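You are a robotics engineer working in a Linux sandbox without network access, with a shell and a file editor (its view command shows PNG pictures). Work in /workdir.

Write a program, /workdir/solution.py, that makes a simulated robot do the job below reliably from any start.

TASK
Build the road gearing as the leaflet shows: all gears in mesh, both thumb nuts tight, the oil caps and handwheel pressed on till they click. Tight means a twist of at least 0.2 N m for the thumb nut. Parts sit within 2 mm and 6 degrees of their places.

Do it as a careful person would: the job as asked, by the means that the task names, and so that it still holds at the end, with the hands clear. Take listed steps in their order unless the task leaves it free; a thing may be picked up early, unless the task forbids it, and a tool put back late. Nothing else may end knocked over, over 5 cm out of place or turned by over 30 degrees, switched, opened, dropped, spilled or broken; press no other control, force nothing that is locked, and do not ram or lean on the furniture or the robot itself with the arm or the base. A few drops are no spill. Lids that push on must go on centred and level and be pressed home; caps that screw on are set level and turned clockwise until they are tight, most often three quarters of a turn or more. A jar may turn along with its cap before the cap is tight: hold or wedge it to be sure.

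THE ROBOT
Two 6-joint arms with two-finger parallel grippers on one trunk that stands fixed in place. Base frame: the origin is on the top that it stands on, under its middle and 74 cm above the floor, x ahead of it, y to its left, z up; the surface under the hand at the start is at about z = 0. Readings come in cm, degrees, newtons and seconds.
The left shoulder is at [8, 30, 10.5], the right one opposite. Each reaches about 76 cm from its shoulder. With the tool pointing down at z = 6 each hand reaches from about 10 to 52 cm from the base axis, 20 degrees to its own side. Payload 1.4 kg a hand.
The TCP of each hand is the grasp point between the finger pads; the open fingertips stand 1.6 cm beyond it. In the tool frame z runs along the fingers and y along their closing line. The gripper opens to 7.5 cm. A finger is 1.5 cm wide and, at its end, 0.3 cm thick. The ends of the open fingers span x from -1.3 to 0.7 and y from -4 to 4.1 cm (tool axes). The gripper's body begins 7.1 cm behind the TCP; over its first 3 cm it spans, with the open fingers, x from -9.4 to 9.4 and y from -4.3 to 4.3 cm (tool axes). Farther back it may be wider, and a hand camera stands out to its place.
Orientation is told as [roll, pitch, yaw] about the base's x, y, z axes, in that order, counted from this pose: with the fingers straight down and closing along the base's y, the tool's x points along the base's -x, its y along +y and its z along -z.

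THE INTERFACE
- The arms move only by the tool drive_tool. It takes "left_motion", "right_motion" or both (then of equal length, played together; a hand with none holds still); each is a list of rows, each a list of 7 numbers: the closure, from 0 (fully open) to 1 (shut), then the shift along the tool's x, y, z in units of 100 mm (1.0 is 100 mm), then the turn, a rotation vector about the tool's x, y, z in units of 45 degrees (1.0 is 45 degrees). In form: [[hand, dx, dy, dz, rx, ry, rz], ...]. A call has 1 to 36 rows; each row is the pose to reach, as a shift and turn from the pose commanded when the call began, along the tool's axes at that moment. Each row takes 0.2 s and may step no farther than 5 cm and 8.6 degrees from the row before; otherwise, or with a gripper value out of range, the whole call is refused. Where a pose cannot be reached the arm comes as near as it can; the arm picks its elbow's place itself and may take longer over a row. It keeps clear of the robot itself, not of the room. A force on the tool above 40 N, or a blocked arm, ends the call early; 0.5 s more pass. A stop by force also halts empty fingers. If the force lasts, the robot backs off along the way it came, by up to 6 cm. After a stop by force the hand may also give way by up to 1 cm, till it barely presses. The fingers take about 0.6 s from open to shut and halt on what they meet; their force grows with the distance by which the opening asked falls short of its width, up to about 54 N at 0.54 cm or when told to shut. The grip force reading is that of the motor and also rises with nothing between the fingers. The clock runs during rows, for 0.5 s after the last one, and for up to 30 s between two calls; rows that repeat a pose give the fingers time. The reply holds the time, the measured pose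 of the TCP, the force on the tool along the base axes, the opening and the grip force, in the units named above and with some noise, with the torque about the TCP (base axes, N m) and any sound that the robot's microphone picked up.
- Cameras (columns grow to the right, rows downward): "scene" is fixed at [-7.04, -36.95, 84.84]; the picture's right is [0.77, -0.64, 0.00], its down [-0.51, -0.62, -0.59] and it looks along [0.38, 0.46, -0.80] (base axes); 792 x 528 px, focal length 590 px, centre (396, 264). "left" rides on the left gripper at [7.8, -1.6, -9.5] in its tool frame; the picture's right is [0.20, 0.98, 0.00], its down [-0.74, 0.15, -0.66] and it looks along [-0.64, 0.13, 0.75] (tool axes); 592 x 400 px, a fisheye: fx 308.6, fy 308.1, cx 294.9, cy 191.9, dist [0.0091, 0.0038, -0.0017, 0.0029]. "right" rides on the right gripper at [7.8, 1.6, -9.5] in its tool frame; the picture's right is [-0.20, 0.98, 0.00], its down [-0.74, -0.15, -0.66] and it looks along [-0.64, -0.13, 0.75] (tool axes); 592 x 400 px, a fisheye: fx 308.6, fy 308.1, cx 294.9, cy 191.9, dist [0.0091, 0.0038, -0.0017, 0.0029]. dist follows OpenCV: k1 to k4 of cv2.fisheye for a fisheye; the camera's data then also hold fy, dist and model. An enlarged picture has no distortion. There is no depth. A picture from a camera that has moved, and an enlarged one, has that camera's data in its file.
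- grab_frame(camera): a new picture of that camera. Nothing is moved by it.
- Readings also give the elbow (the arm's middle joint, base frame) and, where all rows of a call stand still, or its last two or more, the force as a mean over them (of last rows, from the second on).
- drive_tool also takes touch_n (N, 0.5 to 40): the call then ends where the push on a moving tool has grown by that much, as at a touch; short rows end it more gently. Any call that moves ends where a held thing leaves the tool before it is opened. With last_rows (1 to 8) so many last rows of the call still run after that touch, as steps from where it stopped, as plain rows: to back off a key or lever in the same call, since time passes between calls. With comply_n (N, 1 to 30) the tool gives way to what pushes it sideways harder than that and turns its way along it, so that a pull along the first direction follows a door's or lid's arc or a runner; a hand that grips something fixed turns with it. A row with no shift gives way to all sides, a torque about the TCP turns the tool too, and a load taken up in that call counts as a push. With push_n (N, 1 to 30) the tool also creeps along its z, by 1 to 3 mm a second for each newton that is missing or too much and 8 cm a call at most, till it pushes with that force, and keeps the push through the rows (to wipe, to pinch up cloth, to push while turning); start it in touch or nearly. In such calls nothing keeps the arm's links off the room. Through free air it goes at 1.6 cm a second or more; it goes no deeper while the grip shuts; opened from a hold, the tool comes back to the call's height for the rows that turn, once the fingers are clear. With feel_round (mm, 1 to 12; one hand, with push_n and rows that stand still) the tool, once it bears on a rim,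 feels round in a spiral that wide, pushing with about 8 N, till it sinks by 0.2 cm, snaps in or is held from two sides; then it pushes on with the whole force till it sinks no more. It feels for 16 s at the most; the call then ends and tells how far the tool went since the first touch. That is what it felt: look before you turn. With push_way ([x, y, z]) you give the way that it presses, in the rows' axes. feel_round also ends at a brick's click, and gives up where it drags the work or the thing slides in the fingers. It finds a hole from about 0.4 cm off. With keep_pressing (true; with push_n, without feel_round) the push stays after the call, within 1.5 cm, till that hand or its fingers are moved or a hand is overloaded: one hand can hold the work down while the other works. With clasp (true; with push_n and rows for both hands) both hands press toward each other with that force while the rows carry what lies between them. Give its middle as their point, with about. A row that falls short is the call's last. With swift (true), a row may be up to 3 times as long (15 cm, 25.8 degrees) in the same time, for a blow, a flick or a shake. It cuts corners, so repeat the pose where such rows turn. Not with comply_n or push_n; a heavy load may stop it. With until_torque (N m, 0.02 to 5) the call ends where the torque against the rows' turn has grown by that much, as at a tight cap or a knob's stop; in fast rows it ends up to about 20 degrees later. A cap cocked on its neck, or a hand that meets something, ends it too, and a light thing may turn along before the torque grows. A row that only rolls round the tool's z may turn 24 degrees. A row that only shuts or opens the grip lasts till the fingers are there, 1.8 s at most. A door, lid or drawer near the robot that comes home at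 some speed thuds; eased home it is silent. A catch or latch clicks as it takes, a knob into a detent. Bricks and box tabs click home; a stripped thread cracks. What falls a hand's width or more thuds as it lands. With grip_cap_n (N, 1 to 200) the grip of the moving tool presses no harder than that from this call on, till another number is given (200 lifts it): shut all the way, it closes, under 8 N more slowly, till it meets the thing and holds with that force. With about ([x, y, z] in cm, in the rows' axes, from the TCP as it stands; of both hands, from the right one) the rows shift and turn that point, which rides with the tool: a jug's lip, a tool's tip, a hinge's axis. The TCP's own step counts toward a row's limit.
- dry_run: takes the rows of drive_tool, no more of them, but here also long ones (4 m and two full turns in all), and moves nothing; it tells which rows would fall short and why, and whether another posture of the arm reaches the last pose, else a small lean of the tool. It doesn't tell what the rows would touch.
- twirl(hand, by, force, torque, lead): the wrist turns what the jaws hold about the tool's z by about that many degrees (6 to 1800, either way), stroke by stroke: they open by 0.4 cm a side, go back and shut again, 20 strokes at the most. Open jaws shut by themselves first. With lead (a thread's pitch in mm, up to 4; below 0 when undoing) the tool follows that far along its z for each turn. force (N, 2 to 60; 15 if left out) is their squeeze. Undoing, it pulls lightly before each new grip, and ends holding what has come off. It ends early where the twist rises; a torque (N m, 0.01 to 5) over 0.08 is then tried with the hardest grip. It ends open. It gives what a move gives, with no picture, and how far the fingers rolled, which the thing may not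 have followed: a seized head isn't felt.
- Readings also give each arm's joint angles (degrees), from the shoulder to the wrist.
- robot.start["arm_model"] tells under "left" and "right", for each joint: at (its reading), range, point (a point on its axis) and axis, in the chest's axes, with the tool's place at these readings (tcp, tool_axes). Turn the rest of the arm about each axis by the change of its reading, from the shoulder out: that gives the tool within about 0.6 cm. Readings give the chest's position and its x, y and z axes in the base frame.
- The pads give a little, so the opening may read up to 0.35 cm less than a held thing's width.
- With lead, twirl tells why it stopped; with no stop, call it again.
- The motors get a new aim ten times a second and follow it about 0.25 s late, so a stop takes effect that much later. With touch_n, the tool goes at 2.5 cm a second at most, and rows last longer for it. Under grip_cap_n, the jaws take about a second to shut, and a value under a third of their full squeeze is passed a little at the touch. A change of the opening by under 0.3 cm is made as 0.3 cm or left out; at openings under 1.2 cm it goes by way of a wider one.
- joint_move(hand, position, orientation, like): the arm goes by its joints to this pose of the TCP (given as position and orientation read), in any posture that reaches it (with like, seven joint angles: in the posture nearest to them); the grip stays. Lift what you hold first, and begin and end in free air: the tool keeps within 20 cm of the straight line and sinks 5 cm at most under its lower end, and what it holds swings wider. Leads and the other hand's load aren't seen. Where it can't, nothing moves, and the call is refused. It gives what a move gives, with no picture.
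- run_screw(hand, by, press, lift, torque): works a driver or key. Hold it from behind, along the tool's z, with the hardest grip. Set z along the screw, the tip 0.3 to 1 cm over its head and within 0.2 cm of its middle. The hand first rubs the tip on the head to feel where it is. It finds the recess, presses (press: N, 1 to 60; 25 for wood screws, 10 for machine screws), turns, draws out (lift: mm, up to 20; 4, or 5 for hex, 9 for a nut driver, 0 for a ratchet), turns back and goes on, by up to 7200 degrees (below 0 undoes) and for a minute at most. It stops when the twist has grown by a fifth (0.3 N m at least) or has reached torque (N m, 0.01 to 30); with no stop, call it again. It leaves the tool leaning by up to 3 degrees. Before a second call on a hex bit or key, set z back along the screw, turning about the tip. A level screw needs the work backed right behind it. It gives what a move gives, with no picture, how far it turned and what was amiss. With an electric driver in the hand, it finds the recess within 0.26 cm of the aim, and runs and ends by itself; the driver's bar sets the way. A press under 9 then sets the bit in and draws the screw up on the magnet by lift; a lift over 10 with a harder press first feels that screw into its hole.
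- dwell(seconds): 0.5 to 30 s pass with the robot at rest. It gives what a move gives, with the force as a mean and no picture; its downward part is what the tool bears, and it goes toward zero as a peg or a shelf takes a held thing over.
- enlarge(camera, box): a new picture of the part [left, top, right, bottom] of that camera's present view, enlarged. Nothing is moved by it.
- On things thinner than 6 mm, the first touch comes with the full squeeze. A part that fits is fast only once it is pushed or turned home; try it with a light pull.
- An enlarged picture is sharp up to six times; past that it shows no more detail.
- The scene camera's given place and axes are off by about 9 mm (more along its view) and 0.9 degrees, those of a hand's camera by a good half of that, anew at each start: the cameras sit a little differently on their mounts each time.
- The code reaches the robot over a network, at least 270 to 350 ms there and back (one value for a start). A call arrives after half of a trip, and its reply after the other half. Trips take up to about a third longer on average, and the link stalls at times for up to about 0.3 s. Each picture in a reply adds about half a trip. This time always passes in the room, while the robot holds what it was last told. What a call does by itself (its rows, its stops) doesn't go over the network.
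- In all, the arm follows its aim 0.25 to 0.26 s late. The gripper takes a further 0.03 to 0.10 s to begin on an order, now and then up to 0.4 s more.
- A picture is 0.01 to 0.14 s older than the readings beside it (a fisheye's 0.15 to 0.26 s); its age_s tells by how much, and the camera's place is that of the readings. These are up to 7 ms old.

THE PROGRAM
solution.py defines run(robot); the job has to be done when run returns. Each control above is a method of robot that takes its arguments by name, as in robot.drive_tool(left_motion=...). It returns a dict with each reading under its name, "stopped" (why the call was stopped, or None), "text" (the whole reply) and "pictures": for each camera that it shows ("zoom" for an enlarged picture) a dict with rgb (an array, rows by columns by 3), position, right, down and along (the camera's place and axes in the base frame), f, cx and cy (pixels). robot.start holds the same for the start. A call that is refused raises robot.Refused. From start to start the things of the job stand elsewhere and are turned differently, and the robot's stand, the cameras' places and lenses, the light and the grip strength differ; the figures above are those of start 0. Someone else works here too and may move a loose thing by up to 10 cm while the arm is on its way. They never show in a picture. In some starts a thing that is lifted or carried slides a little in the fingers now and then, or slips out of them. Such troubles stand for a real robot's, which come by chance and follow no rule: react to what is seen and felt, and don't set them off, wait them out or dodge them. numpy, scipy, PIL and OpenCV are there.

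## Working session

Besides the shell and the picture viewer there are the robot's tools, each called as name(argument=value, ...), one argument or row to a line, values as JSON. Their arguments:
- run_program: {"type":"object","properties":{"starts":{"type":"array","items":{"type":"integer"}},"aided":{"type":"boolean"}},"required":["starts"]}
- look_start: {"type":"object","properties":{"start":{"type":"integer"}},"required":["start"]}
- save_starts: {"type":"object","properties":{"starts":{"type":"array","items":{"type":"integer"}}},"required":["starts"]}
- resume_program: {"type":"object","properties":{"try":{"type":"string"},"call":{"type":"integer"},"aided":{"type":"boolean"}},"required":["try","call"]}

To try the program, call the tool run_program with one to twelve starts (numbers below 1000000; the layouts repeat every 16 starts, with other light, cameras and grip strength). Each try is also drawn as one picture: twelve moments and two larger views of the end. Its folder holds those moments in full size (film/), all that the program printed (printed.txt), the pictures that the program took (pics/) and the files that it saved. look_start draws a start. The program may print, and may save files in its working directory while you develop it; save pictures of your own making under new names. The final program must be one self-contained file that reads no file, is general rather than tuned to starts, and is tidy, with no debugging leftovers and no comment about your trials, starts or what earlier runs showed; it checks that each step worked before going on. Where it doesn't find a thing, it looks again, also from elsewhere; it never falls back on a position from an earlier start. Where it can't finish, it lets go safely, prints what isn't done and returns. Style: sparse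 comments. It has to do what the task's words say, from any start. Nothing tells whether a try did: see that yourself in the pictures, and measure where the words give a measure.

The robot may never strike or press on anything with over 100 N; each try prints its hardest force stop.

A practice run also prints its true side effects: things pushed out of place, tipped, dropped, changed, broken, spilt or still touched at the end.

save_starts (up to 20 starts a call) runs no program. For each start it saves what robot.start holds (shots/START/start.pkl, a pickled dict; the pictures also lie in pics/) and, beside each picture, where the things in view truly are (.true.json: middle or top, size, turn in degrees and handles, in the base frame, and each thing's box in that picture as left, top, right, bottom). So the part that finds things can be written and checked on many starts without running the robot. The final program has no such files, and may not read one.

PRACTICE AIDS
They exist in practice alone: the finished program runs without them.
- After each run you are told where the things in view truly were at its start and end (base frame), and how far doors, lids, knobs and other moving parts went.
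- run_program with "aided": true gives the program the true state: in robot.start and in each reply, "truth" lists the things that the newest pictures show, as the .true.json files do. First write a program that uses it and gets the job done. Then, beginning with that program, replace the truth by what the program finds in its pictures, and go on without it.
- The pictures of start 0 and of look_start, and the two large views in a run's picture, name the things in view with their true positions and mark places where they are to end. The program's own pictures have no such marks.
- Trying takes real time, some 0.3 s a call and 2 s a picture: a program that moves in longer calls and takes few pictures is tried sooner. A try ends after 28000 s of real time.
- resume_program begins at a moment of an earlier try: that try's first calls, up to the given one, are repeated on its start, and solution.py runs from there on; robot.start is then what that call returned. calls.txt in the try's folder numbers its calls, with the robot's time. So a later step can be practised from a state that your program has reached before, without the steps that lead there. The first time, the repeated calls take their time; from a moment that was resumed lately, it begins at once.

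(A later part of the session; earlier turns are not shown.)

run_program(
  starts=[0,7,6,10],
)

```text
start 0: the program ran to its end; ended at 1820 s after 810 calls; force stops 0; side effects: none; picture: runs/022_start0/film.png
truly, at the start (base frame, cm): stub axle middle [34.5, -11.8, 3.7], turned -90.0 degrees; stub axle middle [34.5, -16.0, 3.7], turned -90.0 degrees; stub axle middle [34.5, -20.2, 3.7], turned -90.0 degrees; pinion shaft middle [55.7, -19.8, 4.1], turned 64.0 degrees; short spacer middle [32.8, -2.9, 0.5], turned 36.0 degrees; tall spacer middle [40.0, 39.3, 1.0], turned -167.0 degrees; double gear middle [22.1, 37.8, 1.6], turned 169.0 degrees; double gear middle [33.8, 31.3, 1.6], turned -95.0 degrees; final drive gear middle [44.0, 24.8, 1.1], turned -85.0 degrees; bearing bridge middle [36.5, 9.4, 1.9], turned -90.0 degrees; pillar middle [28.5, -12.5, 4.6], turned -90.0 degrees; pillar middle [28.5, -19.5, 4.6], turned -90.0 degrees; thumb nut middle [45.6, 12.7, 0.7], turned 88.0 degrees; thumb nut middle [42.0, 2.5, 0.7], turned -104.0 degrees; oil cap middle [16.7, -10.7, 0.9], turned -137.0 degrees; oil cap middle [12.7, -21.2, 0.9], turned 28.0 degrees
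truly, at the end (base frame, cm): pinion shaft middle [25.5, 17.7, 6.2], turned 102.0 degrees; double gear middle [25.5, 12.5, 5.2], turned 20.0 degrees; double gear middle [25.5, 7.4, 6.2], turned 146.0 degrees; final drive gear middle [25.4, 2.3, 6.7], turned -179.0 degrees; bearing bridge middle [25.5, 9.4, 8.5], turned -90.0 degrees; pillar middle [25.5, 22.0, 5.2], turned -30.0 degrees; pillar middle [25.5, -3.2, 5.2], turned -15.0 degrees; thumb nut middle [25.5, 22.0, 9.3], turned -38.0 degrees; thumb nut middle [25.5, -3.2, 9.3], turned -89.0 degrees; oil cap middle [25.5, 12.6, 9.7], turned -167.0 degrees; oil cap middle [25.5, 2.3, 9.7], turned 79.0 degrees; oil cap middle [25.5, 7.4, 9.7], turned -9.0 degrees; handwheel middle [25.5, 17.7, 10.1], turned -115.0 degrees; flywheel middle [26.5, 63.6, 6.1], turned 90.0 degrees; end cap middle [39.5, 64.8, 4.4], turned 90.0 degrees; spoke middle [22.6, -60.0, 1.8], turned -90.0 degrees

start 7: the program ran to its end; ended at 3714 s after 1639 calls; force stops 0; side effects: none; picture: runs/022_start7/film.png
truly, at the start (base frame, cm): stub axle middle [34.5, -11.8, 3.7], turned -90.0 degrees; stub axle middle [34.5, -16.0, 3.7], turned -90.0 degrees; stub axle middle [34.5, -20.2, 3.7], turned -90.0 degrees; pinion shaft middle [20.7, -29.1, 4.1], turned 114.0 degrees; short spacer middle [45.1, -1.6, 0.5], turned -45.0 degrees; tall spacer middle [27.4, 28.4, 1.0], turned 154.0 degrees; double gear middle [20.5, 40.9, 1.6], turned -89.0 degrees; double gear middle [31.3, 38.7, 1.6], turned -123.0 degrees; final drive gear middle [44.9, 30.2, 1.1], turned -80.0 degrees; bearing bridge middle [36.5, 9.4, 1.9], turned -90.0 degrees; pillar middle [28.5, -12.5, 4.6], turned -90.0 degrees;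 pillar middle [28.5, -19.5, 4.6], turned -90.0 degrees; thumb nut middle [46.1, 13.8, 0.7], turned 121.0 degrees; thumb nut middle [40.5, -0.7, 0.7], turned 80.0 degrees; oil cap middle [43.6, 7.2, 0.9], turned -26.0 degrees; oil cap middle [42.9, 0.0, 0.8], turned -24.0 degrees
truly, at the end (base frame, cm): pinion shaft middle [25.5, 17.7, 6.2], turned 148.0 degrees; double gear middle [25.6, 12.6, 5.2], turned 143.0 degrees; double gear middle [25.5, 7.4, 6.2], turned -153.0 degrees; final drive gear middle [25.5, 2.4, 6.7], turned -36.0 degrees; bearing bridge middle [25.5, 9.4, 8.5], turned -90.0 degrees; pillar middle [25.5, 22.0, 5.2], turned -30.0 degrees; thumb nut middle [25.5, 22.0, 9.3], turned 162.0 degrees; oil cap middle [25.5, 12.6, 9.7], turned -166.0 degrees; oil cap middle [64.7, 63.3, 0.9], turned 83.0 degrees; oil cap middle [25.5, 7.4, 9.7], turned 55.0 degrees; handwheel middle [25.5, 17.7, 10.1], turned 64.0 degrees; flywheel middle [26.5, 63.6, 6.1], turned 90.0 degrees; spoke middle [22.6, -60.0, 1.8], turned -90.0 degrees; spoke middle [19.0, -60.0, 1.8], turned -90.0 degrees; end cap middle [39.5, 64.8, 4.4], turned 90.0 degrees; spoke middle [11.8, -60.0, 1.8], turned -90.0 degrees
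Stopped, as the oil cap is not to be found. Not done: oil cap

start 6: the program ran to its end; ended at 1247 s after 582 calls; force stops 0; side effects: none; picture: runs/022_start6/film.png
truly, at the start (base frame, cm): stub axle middle [34.5, -21.8, 3.7], turned -90.0 degrees; stub axle middle [34.5, -26.0, 3.7], turned -90.0 degrees; stub axle middle [34.5, -30.2, 3.7], turned -90.0 degrees; pinion shaft middle [11.6, -14.7, 1.3], turned 71.0 degrees; short spacer middle [43.5, 4.1, 0.5], turned -10.0 degrees; tall spacer middle [15.7, -10.2, 1.0], turned -113.0 degrees; double gear middle [20.1, 29.1, 1.6], turned 71.0 degrees; double gear middle [30.8, 33.4, 1.6], turned -10.0 degrees; final drive gear middle [42.4, 24.6, 1.1], turned -100.0 degrees; bearing bridge middle [34.5, 4.3, 1.6], turned 81.0 degrees; pillar middle [28.5, -22.5, 4.6], turned -90.0 degrees; pillar middle [28.5, -29.5, 4.6], turned -90.0 degrees; thumb nut middle [7.1, 7.0, 0.7], turned 60.0 degrees; thumb nut middle [45.9, -6.0, 0.7], turned -87.0 degrees; oil cap middle [34.9, -17.5, 0.9], turned -152.0 degrees; oil cap middle [53.5, -24.6, 0.9], turned -14.0 degrees
truly, at the end (base frame, cm): stub axle middle [4.4, -10.6, 3.3], turned 57.0 degrees; stub axle middle [25.5, -2.6, 5.3], turned 45.0 degrees; stub axle middle [25.5, 2.6, 5.3], turned 1.0 degrees; pinion shaft middle [25.5, 7.7, 6.2], turned -149.0 degrees; short spacer middle [43.5, 4.1, 0.5], turned -10.0 degrees; tall spacer middle [15.7, -10.2, 1.0], turned -113.0 degrees; double gear middle [20.1, 29.1, 1.6], turned 71.0 degrees; double gear middle [30.8, 33.4, 1.6], turned -10.0 degrees; final drive gear middle [42.4, 24.6, 1.1], turned -100.0 degrees; bearing bridge middle [34.5, 4.3, 1.6], turned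 81.0 degrees; pillar middle [28.5, -22.5, 4.6], turned -90.0 degrees; pillar middle [28.5, -29.5, 4.6], turned -90.0 degrees; thumb nut middle [7.1, 7.0, 0.7], turned 60.0 degrees; thumb nut middle [45.9, -6.0, 0.7], turned -87.0 degrees; oil cap middle [34.9, -17.5, 0.9], turned -152.0 degrees; oil cap middle [53.5, -24.6, 0.9], turned -14.0 degrees
Stopped, as the stub axle is not to be found. Not done: stub axle, short spacer, tall spacer, double gear, double gear, final drive gear, pillar, pillar, bearing bridge, thumb nut, thumb nut, handwheel, oil cap, oil cap, oil cap

start 10: the program ran to its end; ended at 1948 s after 931 calls; force stops 0; side effects: none; picture: runs/022_start10/film.png
truly, at the start (base frame, cm): stub axle middle [34.5, -11.8, 3.7], turned -90.0 degrees; stub axle middle [34.5, -16.0, 3.7], turned -90.0 degrees; stub axle middle [34.5, -20.2, 3.7], turned -90.0 degrees; pinion shaft middle [11.3, 5.8, 4.1], turned -82.0 degrees; short spacer middle [42.9, 7.8, 0.5], turned 126.0 degrees; tall spacer middle [38.4, -8.1, 1.0], turned -52.0 degrees; double gear middle [34.3, 37.8, 1.6], turned 131.0 degrees; double gear middle [10.2, 15.2, 1.6], turned 111.0 degrees; final drive gear middle [44.2, 26.1, 1.1], turned -83.0 degrees; bearing bridge middle [44.9, 6.1, 1.2], turned -96.0 degrees; pillar middle [28.5, -12.5, 4.6], turned -90.0 degrees; pillar middle [28.5, -19.5, 4.6], turned -90.0 degrees; thumb nut middle [54.2, -17.7, 0.7], turned -78.0 degrees; oil cap middle [34.1, -7.0, 0.9], turned -79.0 degrees; oil cap middle [28.7, -8.4, 0.9], turned 164.0 degrees; handwheel middle [40.1, -18.2, 2.9], turned -105.0 degrees
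truly, at the end (base frame, cm): stub axle middle [25.5, 7.4, 5.3], turned -33.0 degrees; stub axle middle [25.5, 12.5, 5.2], turned 167.0 degrees; pinion shaft middle [25.5, 17.7, 6.2], turned -120.0 degrees; tall spacer middle [25.6, 2.3, 4.6], turned 23.0 degrees; double gear middle [25.5, 12.5, 5.2], turned 154.0 degrees; double gear middle [25.5, 7.4, 6.2], turned -14.0 degrees; final drive gear middle [25.6, 2.3, 6.7], turned -70.0 degrees; bearing bridge middle [25.5, 9.4, 8.5], turned -90.0 degrees; pillar middle [25.5, 22.0, 5.2], turned -30.0 degrees; pillar middle [25.5, -3.2, 5.2], turned 60.0 degrees; thumb nut middle [25.5, 22.0, 9.3], turned 79.0 degrees; thumb nut middle [25.5, -3.2, 9.3], turned 8.0 degrees; oil cap middle [38.0, -66.0, 1.2], turned -138.0 degrees; oil cap middle [25.5, 13.3, 9.5], turned 171.0 degrees; oil cap middle [43.9, 14.4, 0.9], turned 36.0 degrees; handwheel middle [25.5, 17.7, 10.1], turned -30.0 degrees
Stopped, as the oil cap slipped out of the fingers. Not done: oil cap, oil cap, oil cap
```

```bash
cd /workdir && cat lg && ls runs/022_start6 | head -30 && ./lg 022_start6 - 150 170
```

```text
#!/bin/bash
# ./lg RUN FROM [N]  : log from a checkpoint on
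awk "/CHECKPOINT $2 /{p=1} p||\"$2\"==\"-\"" /workdir/runs/$1/log.txt | sed -e 's/stopped in row \([0-9]*\) ([a-z]* hand): the force on the tool changed.*as far along as th/touch \1/' -e 's/stopped in row \([0-9]*\) ([a-z]* hand): the torque grew.*measured one/torque \1/' | grep -v "guess" | awk '/^   #/{printf "%s", $1" "; next} {print}' | cut -c1-${4:-200} | head -${3:-100}
calls.txt
film
film.png
log.pkl
log.txt
pics
printed.txt
solution.py
start.pkl
state_0.pkl
state_1.pkl
state_2.pkl
state_3.pkl
state_end.pkl
station [0.97, 0.7]
block 115.89 [7.54, -25.41] 0.12 0.74 shown 1.0
#0   bed 248 0.73
#1   bed 228 0.75
#2   bed 260 0.85
#3   bed 109 0.4
#4   bed 356 0.95
#5   bed 332 0.88
#6   bed 273 0.9
#7   bed 270 0.73
#8 calibrated left 8 True [-0.1, 0.7, -0.75, 3.23, 0.0, -0.61] [0.0, -0.03, 0.28] [1.6, 1.17, -0.43]
  bed 276 0.84
#9   bed 254 0.83
#10   bed 284 0.87
#11   bed 353 0.94
#12   bed 302 0.89
#13   bed 299 0.8
#14   bed 302 0.8
#15 calibrated right 7 True [0.11, 0.64, -0.48, 2.54, -1.99, 2.82] [-0.13, 0.07, -0.39] [1.15, 1.6, -0.49]
  found bearing bridge [9.22, 4.41, 0.63] 0.97
  found None [9.88, 4.25, 0.0] 0.55
rest 24.24 [11.02, 0.21] 0.0
  found oil cap [-9.64, 3.4, 0.85] 0.83
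  found None [-9.38, 3.0, 0.0] 0.55
  found tall spacer [-9.81, -9.67, 1.01] 1.13
  found None [-9.38, -10.38, 0.0] 0.55
  found None [-10.25, -14.62, 0.0] 0.55
  found short spacer [17.97, 4.64, 0.5] 1.0
  found None [18.5, 4.25, 0.0] 0.55
  found thumb nut [-18.33, 7.4, 0.7] 1.17
  found None [-18.12, 6.88, 0.0] 0.55
  found short spacer [9.51, -16.96, 0.5] 0.64
  found None [9.88, -17.75, 0.0] 0.55
  found pinion shaft [-13.85, -14.24, 1.28] 0.85
  found None [-14.25, -15.25, 0.0] 0.55
  found thumb nut [20.27, -5.42, 0.7] 1.2
  found None [21.0, -6.12, 0.0] 0.55
  found final drive gear [16.81, 25.05, 1.11] 1.01
  found None [17.12, 24.88, 0.0] 0.55
  found handwheel [13.91, -27.35, 2.89] 1.05
  found None [15.62, -30.25, 0.0] 0.55
  found double gear [5.25, 33.77, 1.54] 1.02
  found None [5.5, 33.62, 0.0] 0.55
  found oil cap [27.82, -23.96, 0.86] 0.93
  found None [28.62, -24.75, 0.0] 0.55
sweep [-9.75, 17.0, 0.0] ['double gear', 'oil cap']
#63   found double gear [-5.77, 29.82, 1.54] 0.99
  found None [-5.75, 30.38, 0.0] 0.55
sweep [-24.25, -14.25, 0.0] ['oil cap']
#66   found None [-3.88, 6.88, 0.0] 0.55
  found None [-26.12, 16.0, 0.0] 0.55
  found None [-3.25, -52.5, 0.0] 0.55
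  found None [-15.0, -52.88, 0.0] 0.55
sweep [-12.75, -41.0, 0.0] ['oil cap']
#71   found None [-23.62, -38.5, 0.0] 0.55
sweep [7.0, 7.5, 0.0] ['oil cap']
#72   found None [8.88, 12.88, 0.0] 0.55
  found None [32.88, 25.62, 0.0] 0.55
sweep [-13.25, 43.5, 0.0] ['oil cap']
#74   found None [-26.88, 38.12, 0.0] 0.55
sweep [32.5, -23.0, 0.0] ['oil cap']
#75 sweep [-25.25, 34.5, 0.0] ['oil cap']
#76   found None [-23.38, 25.12, 0.0] 0.55
  found None [8.0, 40.5, 0.0] 0.55
sweep [16.0, -32.75, 0.0] ['oil cap']
#77 sweep [-0.5, -16.75, 0.0] ['oil cap']
#78   found None [11.38, 20.0, 0.0] 0.55
sweep [6.25, 1.25, 0.0] ['oil cap']
#79   found None [11.5, 19.38, 0.0] 0.55
  found None [31.5, 25.75, 0.0] 0.55
sweep [-24.0, 51.0, 0.0] ['oil cap']
#86   found None [2.38, 16.88, 0.0] 0.55
  found None [-23.38, 27.12, 0.0] 0.55
  found None [-23.25, 36.62, 0.0] 0.55
sweep [-14.75, -51.75, 0.0] ['oil cap']
#87   found oil cap [-10.61, 1.36, 0.87] 0.66
  found None [-10.5, 2.75, 0.0] 0.55
CHECKPOINT 0 call 114 t 234.6 real 169
PARTS [('stub axle', [9.0, -29.6, 3.6], ''), ('stub axle', [9.0, -25.4, 3.6], ''), ('stub axle', [9.0, -21.2, 3.7], ''), ('pillar', [3.0, -28.9, 4.6], ''), ('pillar', [3.
#93   look [0.5] [-0.38, 0.01, 0.11]
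RELAY pinion shaft 8.14 right cost 13.47 from [-14.22, -14.24, 1.44] to [-9.25, 9.64, 2.24] slant [10.02, 11.7] t 240.1
#94   look [0.57] [0.13, 0.14, 0.01]
  descent [0.05, -0.02, 0.04] F [-0.9, -0.6, 0.8]
  gap 1.74 of 1.8 force 28.8 [-0.8, 0.5, 1.5]
#95   hold 0.5 foot [0.03, 0.08, 0.09] turn [-0.96, 0.35, -0.87]
  stopped: stopped in row 5 (right hand): the force on the tool changed by as much as was asked; the commanded pose now lies on the row's line, as far along as t [-0.2, 0
  lower [0.03, 0.03, 0.23] F [-0.2, 0.3, -0.2] M [0.01, 0.05, -0.01]
  stopped: stopped in row 4 (right hand): the force on the tool changed by as much as was asked; the commanded pose now lies on the row's line, as far along as t [0.2, -1
  lower [-0.02, -0.02, 0.13] F [0.2, -1.3, -0.8] M [-0.01, -0.03, 0.0]
#96   look [0.5] [0.16, -0.08, 0.13]
MOUNT pinion shaft 8.14 left cost 7.63 from [-12.81, 10.89, 1.44] to [0.0, 8.14, 2.06] slant [45.82, 54.0] t 275.5
#97   look [0.49] [-0.09, -0.58, 0.24]
  descent [0.06, 0.04, 0.01] F [-0.6, 0.3, 0.2]
  gap 1.11 of 1.2 force 27.6 [-1.7, 0.0, 1.8]
  bed 237 0.93
  sight [0.06, 0.0, -0.02] [0.35, -0.51, 0.18]
#98 #99   hold 0.67 foot [0.06, -0.12, -0.13] turn [0.68, -2.32, 0.64]
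  at [[0.02, 0.01, 1.79]]
  touch [-0.07, -0.07, -0.2] [0.9, 0.5, -0.6]
  peck [0.15, 0.04, -0.96] [-0.3, -0.8, -1.1]
  lower [0.06, -0.05, 0.03] F [-0.3, 0.8, -0.3] M [0.05, -0.03, 0.02]
  bed 279 0.88
  sight [0.11, 0.04, 0.05] [0.16, -0.47, 0.25]
#100 #101   placed [-0.02, 0.01, -0.05] tilt 0.14 0.65
CHECKPOINT 1 call 158 t 324.1 real 238
MOUNT stub axle 3.04 right cost 0.06 from [9.05, -29.61, 3.65] to [0.0, 3.04, 2.0] slant [6.0, 6.0] t 324.1
#102   look [0.58] [-0.34, -0.25, -0.31]
  descent [0.01, -0.05, 0.09] F [-2.3, 1.1, -1.4]
  gap 1.11 of 1.2 force 27.9 [0.9, 0.4, -0.2]
  bed 306 0.85
  sight [-0.1, -0.06, -0.1] [0.16, -0.35, 0.16]
#103 #104   hold 0.6 foot [-0.08, 0.03, 0.07] turn [-0.18, -0.97, 0.02]
  at [[0.08, 0.1, 1.89]]
  stopped: stopped in row 10 (right hand): the force on the tool changed by as much as was asked; the commanded pose now lies on the row's line, as far along as  [1.1, 0.
  lower [-0.03, 0.03, 0.01] F [1.1, 0.2, 0.3] M [-0.01, 0.01, 0.03]
  bed 296 0.81
  sight [-0.06, -0.01, -0.1] [0.13, -0.38, 0.04]
#105 #106   placed [0.07, 0.01, -0.03] tilt 0.7 0.58
CHECKPOINT 2 call 184 t 371.4 real 275
MOUNT stub axle -2.05 right cost 0.0 from [9.04, -25.41, 3.65] to [0.0, -2.05, 2.0] slant [0.0, 0.0] t 371.4
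#107   look [0.61] [-0.22, -0.41, -0.27]
  descent [0.02, 0.0, 0.1] F [-0.7, 0.3, -0.3]
  gap 1.11 of 1.2 force 28.4 [-1.6, -0.3, -0.1]
  bed 172 0.79
  sight [0.06, 0.03, -0.04] [0.27, 0.43, 0.17]
#108 #109   hold 0.59 foot [0.06, 0.02, 0.02] turn [-0.02, 0.49, 0.0]
  at [[-0.04, -0.04, 1.94]]
  lower [0.14, -0.15, -0.01] F [-0.6, 0.3, 2.4] M [-0.02, 0.05, 0.0]
  bed 199 0.85
  sight [-0.06, 0.0, -0.07] [0.32, 0.28, -0.08]
#110 #111   placed [0.0, 0.01, 0.06] tilt 0.21 0.66
CHECKPOINT 3 call 203 t 406.5 real 300
MOUNT stub axle -7.15 right cost 0.0 from [9.03, -21.21, 3.65] to [0.0, -7.15, 2.0] slant [0.0, 0.0] t 406.5
#112   look [0.58] [-0.16, -0.43, -0.38]
  descent [0.0, 0.04, 0.12] F [0.5, -1.0, 1.0]
  gap 1.11 of 1.2 force 28.3 [0.5, 0.3, 0.7]
  bed 201 0.7
  sight [-0.12, 0.04, -0.14] [-0.22, -0.35, 0.14]
#113 #114   hold 0.41 foot [-0.01, 0.07, -0.06] turn [-0.5, -0.95, 0.0]
  at [[0.02, 0.26, 2.77]]
  stopped: stopped in row 6 (right hand): the force on the tool changed by as much as was asked; the commanded pose now lies on the row's line, as far along as t [0.0, 0.
  lower [-0.3, 0.15, 2.88] F [0.0, 0.2, 0.1] M [0.01, 0.04, 0.02]
  stopped: stopped in row 6 (right hand): the force on the tool changed by as much as was asked; the commanded pose now lies on the row's line, as far along as t [-0.4, 0
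  lower [-0.19, 0.06, 2.89] F [-0.4, 0.6, -0.9] M [0.0, 0.04, -0.05]
  stopped: stopped in row 6 (right hand): the force on the tool changed by as much as was asked; the commanded pose now lies on the row's line, as far along as t [0.4, -0
  lower [-0.38, -0.02, 2.89] F [0.4, -0.1, -0.4] M [-0.03, 0.02, -0.03]
  stopped: stopped in row 4 (right hand): the force on the tool changed by as much as was asked; the commanded pose now lies on the row's line, as far along as t [-1.5, -
  lower [-0.11, 0.02, 2.82] F [-1.5, -0.5, -1.0] M [-0.05, 0.02, 0.01]
  stopped: stopped in row 6 (right hand): the force on the tool changed by as much as was asked; the commanded pose now lies on the row's line, as far along as t [0.0, -0
  lower [-0.24, -0.12, 2.85] F [0.0, -0.7, -0.8] M [0.0, 0.04, -0.02]
```

```bash
cd /workdir && cat src/10_math.py src/20_kin.py src/25_solid.py
```

```text
"""Builds the road gearing of the leaflet with two arms and their hand cameras.

Lengths are in cm. The world frame lies on the table under the middle of the bed plate,
with y along the row of bushes toward the pinion end.
"""
import contextlib
import copy
import functools
import itertools
from dataclasses import dataclass

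import cv2
import numpy as np
from scipy.ndimage import gaussian_filter1d
from scipy.sparse.csgraph import dijkstra
from scipy.spatial.transform import Rotation

cv2.setNumThreads(1)
EX, EY, EZ = np.eye(3)
DOWN = np.diag([-1.0, 1.0, -1.0])
DEG = np.pi / 180


class Trouble(Exception):
    """A step did not work."""


# ---------------------------------------------------------------- geometry

def norm(v):
    return np.linalg.norm(v, axis=-1)


def unit(v):
    v = np.asarray(v, float)
    return v / np.maximum(norm(v), 1e-12)[..., None]


def rot(v):
    v = np.asarray(v, float)
    if v.ndim == 1:
        return cv2.Rodrigues(v)[0]
    return Rotation.from_rotvec(v.reshape(-1, 3)).as_matrix().reshape(v.shape + (3,))


def spin(axis, angle):
    return rot(np.multiply.outer(angle, axis))


def rotvec(R):
    return Rotation.from_matrix(R).as_rotvec()


def pose(R=np.eye(3), p=(0, 0, 0)):
    R, p = np.asarray(R, float), np.asarray(p, float)
    T = np.zeros(np.broadcast_shapes(R.shape[:-2], p.shape[:-1]) + (4, 4))
    T[..., :3, :3], T[..., :3, 3], T[..., 3, 3] = R, p, 1
    return T


def inv(T):
    R = np.swapaxes(T[..., :3, :3], -1, -2)
    return pose(R, -(R @ T[..., :3, 3:])[..., 0])


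def apply(T, X):
    X = np.asarray(X, float)
    if X.ndim == 1:
        return T[..., :3, :3] @ X + T[..., :3, 3]
    return X @ np.swapaxes(T[..., :3, :3], -1, -2) + T[..., None, :3, 3]


def twist(d):
    d = np.asarray(d, float)
    return pose(rot(d[..., 3:]), d[..., :3])


def untwist(T):
    return np.concatenate([T[..., :3, 3], rotvec(T[..., :3, :3])], -1)


def shifted(T, v):
    return pose(p=v) @ T


def turned(T, about, axis, angle):
    return pose(p=about) @ pose(spin(axis, angle)) @ pose(p=-np.asarray(about, float)) @ T


def aligning(a, b):
    c = np.cross(a, b)
    s = norm(c)
    if s < 1e-9:
        return np.eye(3) if np.dot(a, b) > 0 else spin(unit(np.cross(a, [0.6, 0.8, 0.0])), np.pi)
    return rot(c / s * np.arctan2(s, np.dot(a, b)))


def angle_between(a, b):
    return np.arccos(np.clip(np.dot(unit(a), unit(b)), -1, 1))


def wrap(a, period=2 * np.pi):
    return (a + period / 2) % period - period / 2


def heading(v):
    return np.arctan2(v[..., 1], v[..., 0])


def ring(a):
    return np.stack([np.cos(a), np.sin(a), np.zeros_like(a)], -1)


def around(n):
    return np.arange(n) * (2 * np.pi / n)


def grid(*axes):
    return np.stack(np.meshgrid(*axes, indexing='ij'), -1).reshape(-1, len(axes))


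def tool_pose(p, yaw, pitch=0.0):
    """Fingers down, then pitched about their closing line (below 0: the camera goes lower)."""
    return pose(spin(EZ, yaw) @ spin(EY, pitch) @ DOWN, p)


# ---------------------------------------------------------------- kinematics

UPPER, FORE, BEND, WRIST, SHOULDER = 26.4, 25.224, 13.76 * DEG, 7.4, 2.0
TCP = np.array([4.4, 0.0, 16.63])


def joints_to_pose(q):
    """Tool pose in the frame of the arm's first joint."""
    q0, q1, q2, q3, q4, q5 = np.moveaxis(np.asarray(q, float), -1, 0)
    a, b = q1 + q2 - BEND, q1 + q2 + q3
    r = SHOULDER + UPPER * np.sin(q1) + FORE * np.sin(a) + WRIST * np.sin(b)
    z = UPPER * np.cos(q1) + FORE * np.cos(a) + WRIST * np.cos(b)
    R = spin(EZ, q0) @ spin(EY, b - np.pi) @ spin(EX, q4) @ spin(EZ, q5) @ DOWN
    return pose(R, np.stack([r * np.cos(q0), r * np.sin(q0), z], -1) + R @ TCP)


def pose_to_joints(T):
    W = T[..., :3, 3] - T[..., :3, :3] @ TCP
    q0 = heading(W)
    R = spin(EZ, -q0) @ T[..., :3, :3] @ DOWN
    b = np.arctan2(R[..., 0, 2], R[..., 2, 2])
    q4 = -np.arcsin(np.clip(R[..., 1, 2], -1, 1))
    q5 = np.arctan2(R[..., 1, 0], R[..., 1, 1])
    r, z = norm(W[..., :2]) - SHOULDER + WRIST * np.sin(b), W[..., 2] + WRIST * np.cos(b)
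    c = (r * r + z * z - UPPER ** 2 - FORE ** 2) / (2 * UPPER * FORE)
    e = np.arccos(np.where(np.abs(c) < 1, c, np.nan))
    q1 = np.arctan2(r, z) - np.arctan2(FORE * np.sin(e), UPPER + FORE * np.cos(e))
    return np.stack([q0, q1, e + BEND, b + np.pi - q1 - e - BEND, q4, q5], -1)


def limb_points(q):
    """Points along the upper arm, the forearm and the wrist."""
    q0, q1, q2, q3 = np.moveaxis(np.asarray(q, float), -1, 0)[:4]
    out, points = ring(q0), []
    p = SHOULDER * out
    for angle, length, marks in ((q1, UPPER, (0.6, 0.8, 1)), (q1 + q2 - BEND, FORE, (0.2, 0.4, 0.6, 0.8, 1)),
                                 (q1 + q2 + q3, WRIST, (0.5, 1))):
        link = length * (np.sin(angle)[..., None] * out + np.cos(angle)[..., None] * EZ)
        points += [p + m * link for m in marks]
        p = p + link
    return np.stack(points, -2)


# ---------------------------------------------------------------- solids

def slab(middle, half, corner=0.0):
    """An upright box with rounded corners, as a row of a Solid."""
    return pose(p=middle), np.array([*half, corner], float)


def drum(radius, low, high, x=0.0, y=0.0):
    return slab([x, y, (low + high) / 2], [radius, radius, (high - low) / 2], radius)


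class Solid:
    """A union of slabs."""

    def __init__(self, slabs):
        self.slabs = list(slabs)
        self.T = np.array([s[0] for s in self.slabs]).reshape(-1, 4, 4)
        self.size = np.array([s[1] for s in self.slabs]).reshape(-1, 4)

    def __add__(self, other):
        return Solid(self.slabs + other.slabs)

    def at(self, T):
        return Solid(zip(T @ self.T, self.size))

    def widened(self, by):
        return Solid(zip(self.T, np.maximum(self.size + by * np.array([1, 1, 0, 1]), 0)))

    def corners(self):
        for T, (x, y, z, r) in zip(self.T, self.size):
            n = ring(around(12) + 0.26)
            rim = np.sign(n) * [x - r, y - r, 0] + 1.03 * r * n
            yield apply(T, np.concatenate([rim - z * EZ, rim + z * EZ]))

    def distance(self, X, far=6.0):
        """Signed distance of the points X, up to far."""
        P = np.asarray(X, np.float32).reshape(-1, 3).T.copy()
        out = np.full(P.shape[1], far, np.float32)
        reach = (np.abs(self.T[:, :3, :3]) @ self.size[:, :3, None])[..., 0] + far
        low, high = self.T[:, :3, 3] - reach, self.T[:, :3, 3] + reach
        for k in np.flatnonzero((low < P.max(1)).all(1) & (high > P.min(1)).all(1)):
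            near = np.flatnonzero((P[2] < high[k, 2]) & (P[1] > low[k, 1]) & (P[1] < high[k, 1])
                                  & (P[0] > low[k, 0]) & (P[0] < high[k, 0]))
            T, (x, y, z, r) = self.T[k].astype(np.float32), self.size[k].astype(np.float32)
            a, b, c = np.abs(T[:3, :3].T @ (P[:, near] - T[:3, 3:]))
            out[near] = np.minimum(out[near], corner_distance(corner_distance(a - x + r, b - y + r) - r, c - z))
        return out.reshape(np.shape(X)[:-1])


def corner_distance(a, b):
    return np.sqrt(np.maximum(a, 0) ** 2 + np.maximum(b, 0) ** 2) + np.minimum(np.maximum(a, b), 0)


# ---------------------------------------------------------------- the hand, in the tool frame

FULL_GAP, TIP, FRONT = 7.5, 1.6, 0.63


def finger_back(z):
    return np.interp(z, [-5.4, -4.8, -3.7, -2, 0, TIP], [-9.6, -7.5, -5.6, -3.7, -1.9, -0.55])


def finger_thickness(z):
    return np.interp(z, [-4.8, -3.5, -1.18, 1.5], [2.25, 1.75, 0.772, 0.29])


def in_fingers(X, gap, margin):
    x, y, z = X[..., 0], np.abs(X[..., 1]) - gap / 2, X[..., 2]
    return ((z < TIP + margin) & (x < FRONT + margin) & (x > finger_back(z) - margin)
            & ((y > -margin) | (z < -6.3)) & (y < finger_thickness(z) + margin))


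def hand_hulls(gap):
    """Convex pieces that cover what the hand's camera sees of the hand."""
    for side in (-1, 1):
        for levels in ((TIP, -1.2), (-1.2, -3.7), (-3.7, -5.4, -6.6)):
            yield np.array([[x, side * (gap / 2 + t), z] for z in levels
                            for x in (FRONT, finger_back(z)) for t in (0, finger_thickness(z))])
    yield grid([-9.6, 1.0], np.linspace(-6.5, 6.5, 5), [-6.3, -9.0])


def hand_balls(gap):
    """Rows of x, y, z and radius that fill the fingers, the gripper's body and the camera."""
    balls = []
    for z in (1.45, 1.0, 0.5, 0.0, -0.6, -1.3, -2.1, -3.0, -4.0, -5.0, -6.0):
        r = finger_thickness(z) / 2
        a, b = finger_back(z + 0.7 * r) + r, FRONT - r
        xs = np.linspace(a, b, int((b - a) / max(0.45, 1.4 * r)) + 2)
        balls.append(grid(xs, [-gap / 2 - r, gap / 2 + r], [z], [r]))
    balls.append(grid(np.linspace(-8.4, -0.6, 5), np.linspace(-3.2, 3.2, 4), [-7.9], [1.4]))
    balls.append(grid([-4.4], [0], [-11.5, -14, -17], [3.6]))
    balls.append(grid([1, 3, 5], [0], [-11.5], [1.6]))
    balls.append(grid([8.3], [-1.3, 1.3], [-10.2], [2.0]))
    return np.concatenate(balls)
```

```bash
cd /workdir && cat src/30_view.py src/40_bed.py
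```

```text
# ---------------------------------------------------------------- pictures

class View:
    """A picture with its lens model; T is the camera's pose in the world."""

    def __init__(self, pic, arm=None):
        self.img, self.arm = np.asarray(pic['rgb'], np.float32), arm
        self.h, self.w = self.img.shape[:2]
        u, _, vt = np.linalg.svd(np.array([pic['right'], pic['down'], pic['along']], float).T)
        self.read = self.T = pose(u @ vt, pic['position'])
        self.f = np.array([pic['f'], pic.get('fy', pic['f'])], float)
        self.k = np.array(pic['dist'], float) if pic.get('model') == 'fisheye' else None
        self.c = np.array([pic['cx'], pic['cy']], float) - 0.5
        self.hidden = np.zeros((self.h, self.w), np.uint8)
        self.tensors = {}

    def pixels(self, P):
        if self.k is None:
            return self.c + self.f * P[..., :2] / np.maximum(P[..., 2:], 0.3)
        r = np.maximum(norm(P[..., :2]), 1e-9)
        a = np.arctan2(r, P[..., 2])
        s, k = np.minimum(a * a, 1.7), self.k
        d = a * (1 + s * (k[0] + s * (k[1] + s * (k[2] + s * k[3]))))
        return self.c + self.f * P[..., :2] * (d / r)[..., None]

    def project(self, X):
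        return self.pixels(apply(inv(self.T), X))

    def rays(self, uv):
        q = (np.asarray(uv, float) - self.c) / self.f
        if self.k is None:
            return unit(np.concatenate([q, np.ones_like(q[..., :1])], -1)) @ self.T[:3, :3].T
        d = np.maximum(norm(q), 1e-9)
        a, k = d, self.k
        for _ in range(5):
            s = a * a
            a = d / (1 + s * (k[0] + s * (k[1] + s * (k[2] + s * k[3]))))
        return np.concatenate([q * (np.sin(a) / d)[..., None], np.cos(a)[..., None]], -1) @ self.T[:3, :3].T

    def on_plane(self, uv, z):
        d = self.rays(uv)
        return self.T[:3, 3] + d * ((z - self.T[2, 3]) / np.minimum(d[..., 2:], -1e-3))

    def scale(self, X):
        """Pixels per cm at X."""
        P = apply(inv(self.T), X)
        return self.f[0] / (norm(P) if self.k is not None else max(P[2], 1.0))

    def sample(self, uv, img=None):
        img = self.img if img is None else img
        flat = np.asarray(uv, np.float32).reshape(-1, 2)
        padded = np.concatenate([flat, np.zeros((-len(flat) % 512 + 512, 2), np.float32)]).reshape(-1, 512, 2)
        out = cv2.remap(img, padded, None, cv2.INTER_LINEAR, borderMode=cv2.BORDER_REPLICATE)
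        return out.reshape((-1,) + img.shape[2:])[:len(flat)].reshape(np.shape(uv)[:-1] + img.shape[2:])

    def inside(self, uv, margin=2):
        return np.all((uv > margin) & (uv < np.array([self.w, self.h]) - 1 - margin), -1)

    def shows(self, uv, margin=2):
        return self.inside(uv, margin) & (self.sample(uv, self.hidden) == 0)

    def paint(self, mask, X, grow=0, value=1):
        """Marks the convex hull of the world points X."""
        P = apply(inv(self.T), X)
        P = P[P[:, 2] > 0.5]
        if len(P) > 2:
            hull = cv2.convexHull(np.clip(self.pixels(P), -4000, 4000).round().astype(np.int32))
            cv2.fillConvexPoly(mask, hull, value)
            if grow >= 1:
                cv2.polylines(mask, [hull], True, value, int(2 * grow))

    def cover(self, solid, grow=0):
        """The mask of the pixels that a solid covers."""
        mask = np.zeros((self.h, self.w), np.uint8)
        for X in solid.corners():
            self.paint(mask, X, grow)
        return mask

    def tensor(self, sigma):
        """Colour edge strength and direction as a doubled-angle vector."""
        sigma = 0.7 * 1.4 ** round(np.log(max(sigma, 0.7) / 0.7) / np.log(1.4))
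        if sigma not in self.tensors:
            img = cv2.GaussianBlur(np.sqrt(self.img + 8), (0, 0), sigma)
            gx, gy = (cv2.Sobel(img, cv2.CV_32F, *d, scale=sigma / 8) for d in ((1, 0), (0, 1)))
            t = np.stack([(gx * gx - gy * gy).sum(2), 2 * (gx * gy).sum(2)], 2)
            m = np.sqrt(norm(t))[..., None] + 1e-6
            self.tensors[sigma] = t / (m * (m + EDGE_LEVEL)) * (self.hidden == 0)[..., None]
        return self.tensors[sigma]


EDGE_LEVEL = 0.25


@dataclass
class Contour:
    """Points on a body's edges, their tangents, and (if known) the colour mix that falls across each."""
    X: np.ndarray
    D: np.ndarray
    mix: np.ndarray = None
    check: object = None


def image_normals(view, M, c):
    uv = view.pixels(apply(M, c.X))
    t = unit(view.pixels(apply(M, c.X + 0.01 * c.D)) - uv)
    return uv, np.stack([-t[:, 1], t[:, 0]], 1)


def trace(view, uv, n, reach, mix=None):
    """Offset along n and strength of the best edge near each point."""
    step = 0.5 if reach < 10 else 1.0
    s = np.arange(-np.ceil(reach) - 3, np.ceil(reach) + 3.01, step)
    line, t = uv[:, None] + s[None, :, None] * n[:, None], n[:, None, ::-1] * [1, -1]
    colours = sum(view.sample(line + k * t) for k in (-1.2, 0, 1.2)) / 3
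    slope = gaussian_filter1d(colours, max(0.9, reach / 8) / step, axis=1, order=1) / step
    g = norm(slope) if mix is None else -(slope * mix[:, None]).sum(2)
    peak = np.zeros_like(g, bool)
    peak[:, 1:-1] = (g[:, 1:-1] >= g[:, :-2]) & (g[:, 1:-1] >= g[:, 2:]) & (np.abs(s[1:-1]) <= reach)
    merit = np.where(peak, np.maximum(g, 0) ** (0.6 if mix is None else 1) * np.exp(-0.7 * (s / reach) ** 2), 0)
    i, k = np.clip(merit.argmax(1), 1, len(s) - 2), np.arange(len(g))
    a, b, c = g[k, i - 1], g[k, i], g[k, i + 1]
    sub = np.clip(0.5 * (a - c) / np.minimum(a - 2 * b + c, -1e-9), -1, 1)
    return s[i] + sub * step, np.where(merit[k, i] > 0, b, 0)


@dataclass
class Fit:
    T: np.ndarray
    cov: np.ndarray
    support: float
    count: int
    score: float = 0.0


def refine(view, T, frame, cov, contour, reaches, prior=None, noise=1.0):
    """Moves the body at world pose T till its edges meet the picture's; cov is of a twist in frame."""
    C, F = inv(view.T) @ frame, inv(frame) @ (T if prior is None else prior)
    d, info = untwist(inv(frame) @ T @ inv(F)), np.linalg.inv(cov)
    H, support, count = info, 0.0, 0
    for reach in reaches:
        M = C @ twist(d) @ F
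        c = contour(view.T @ M)
        uv, n = image_normals(view, M, c)
        seen = view.shows(uv, reach / 2 + 2)
        if seen.sum() < 6:
            return Fit(T, cov, 0.0, 0)
        X, uv, n = c.X[seen], uv[seen], n[seen]
        offset, strength = trace(view, uv, n, reach, None if c.mix is None else c.mix[seen])
        found = uv + offset[:, None] * n
        weight = np.clip((strength - 1.0) / (strength + 3.0), 0, 1) * view.shows(found)
        if c.check:
            weight = weight * c.check(view, found, n, seen)
        width = max(0.22 * reach, 0.4)
        for _ in range(4):
            steps = d + np.vstack([np.zeros(6), 1e-4 * np.eye(6)])
            e = ((view.pixels(apply(C @ twist(steps) @ F, X)) - found) * n).sum(-1)
            J, e = (e[1:] - e[0]).T / 1e-4, e[0]
            w = weight / (1 + (e / width) ** 2) ** 1.5 / max(noise, width) ** 2
            H = J.T @ (J * w[:, None]) + info
            d = d - np.linalg.solve(H, J.T @ (w * e) + info @ d)
        good = (weight > 0.2) & (np.abs(e) < max(0.45 * reach, 0.8))
        support, count = good.mean(), good.sum()
    return Fit(frame @ twist(d) @ F, np.linalg.inv(H), support, count)


def edge_scores(view, poses, c, sigma):
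    """How well the contour lies on edges, for each of the similar world poses."""
    M = inv(view.T) @ poses
    _, n = image_normals(view, M[len(M) // 2], c)
    uv = view.pixels(apply(M, c.X))
    doubled = np.stack([n[:, 0] ** 2 - n[:, 1] ** 2, 2 * n[:, 0] * n[:, 1]], 1)
    value = (view.sample(uv, view.tensor(sigma)) * doubled).sum(-1)
    seen = view.shows(uv)
    return (value * seen).sum(1) / (seen.sum(1) + 0.15 * len(n) + 1)


def scatter(n):
    """Evenly spread points in the cube from -1 to 1 of seven dimensions, the middle one at the centre."""
    k = np.arange(n)[:, None] - n // 2
    return (0.5 + k * [0.8191725, 0.6710436, 0.4142136, 0.7320508, 0.2360680, 0.5497005, 0.6457513]) % 1 * 2 - 1


def search(view, T, frame, c, span, count=500, roll=0.0, keep=4):
    """The pose where the contour fits best, within twists of up to span in frame and a roll about its own z."""
    F, size = inv(frame) @ T, view.scale(frame[:3, 3])
    lever = np.sqrt((norm(apply(F, c.X)) ** 2).mean())
    gain = size * np.array([1, 1, 1, lever, lever, lever, norm(c.X[:, :2]).mean()])
    seeds, span = np.zeros((1, 7)), np.append(span, roll)
    for _ in range(4):
        widths = np.sort(2 * span * gain)[::-1]
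        step = max((widths[:n].prod() / (count / len(seeds))) ** (1 / n) for n in (1, 2, 3, 4))
        d = (seeds[:, None] + scatter(count // len(seeds)) * span).reshape(-1, 7)
        poses = frame @ twist(d[:, :6]) @ F @ pose(spin(EZ, d[:, 6]))
        scores = edge_scores(view, poses, c, max(0.45 * step, 1.0))
        best, span, seeds = poses[scores.argmax()], np.minimum(span, 1.1 * step / gain), []
        if step < max(2.5, 0.05 * size):
            break
        for _ in range(keep):
            seeds.append(d[scores.argmax()])
            scores = np.where((np.abs(d - seeds[-1]) <= span + 1e-9).all(1), -9, scores)
        seeds = np.array(seeds)
    return best


# ---------------------------------------------------------------- the bed

PLATE = np.array([4.585, 14.95, 2.6])
BUSH_Y = 0.495 + 5.1 * np.array([1.5, 0.5, -0.5, -1.5])
BUSH_TOP = PLATE[2] + 0.99
STUD_Y, STUD_TOP = (12.46, -12.66), 9.54
BOLTS = grid([-3.587, 3.587], [-13.95, 13.95], [PLATE[2] + 0.39])


def redness(c):
    return (c[..., 0] - c[..., 1]) / (c.sum(-1) + 30)


def bed_contour(view, fine=True):
    def contour(T):
        X, N = [], []
        for normal, n in ((EX, 70), (-EX, 70), (EY, 26), (-EY, 26)):
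            along = np.abs(normal[[1, 0, 2]])
            X.append((normal + EZ + np.linspace(-0.96, 0.96, n)[:, None] * along) * PLATE)
            N.append(np.tile(normal, (n, 1)))
        rim = sum(map(len, X))
        if fine:
            for centres, r, n in ((grid([0], BUSH_Y, [BUSH_TOP]), 1.185, 28), (BOLTS, 0.528, 18)):
                X += [c + r * ring(around(n)) for c in centres]
                N += [ring(around(n))] * len(centres)
        X, N = np.concatenate(X), np.concatenate(N)
        c = Contour(X, np.cross(EZ, N))
        M = inv(view.T) @ T
        uv, n = image_normals(view, M, c)
        side = ((view.pixels(apply(M, X - 0.45 * EZ)) - uv) * n).sum(1)
        plate = np.arange(len(X)) < rim
        mix = np.where(plate[:, None], np.where((side[:, None] > 0) & fine, EX, EX - 1.3 * EY), EY)
        keep = ~plate | (side < 0.2) | (side > 1.5) | (not fine)
        plate = plate[keep]

        def check(v, found, normal, seen):
            inner, outer = v.sample(found - 2.5 * normal), v.sample(found + 2.5 * normal)
            return np.where(plate[seen], (redness(inner) > 0.15) & (redness(v.sample(found - 6 * normal)) > 0.15)
                            & (outer[:, 0] > 1.05 * outer[:, 2]), redness(outer) > 0.1)
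        return Contour(X[keep], c.D[keep], mix[keep], check)
    return contour


def sight_bed(view, cov, reaches, T=np.eye(4), rough=8):
    """The view's true pose by the bed plate, which seems to be near T; cov is of a twist in the camera's frame."""
    start, coarse = view.T, [r for r in reaches if r > rough]
    T = refine(view, T, start, cov, bed_contour(view, False), coarse).T
    fit = refine(view, T, start, cov, bed_contour(view), reaches[len(coarse):], prior=np.eye(4), noise=0.7)
    fit.T = inv(fit.T) @ start
    return fit
```

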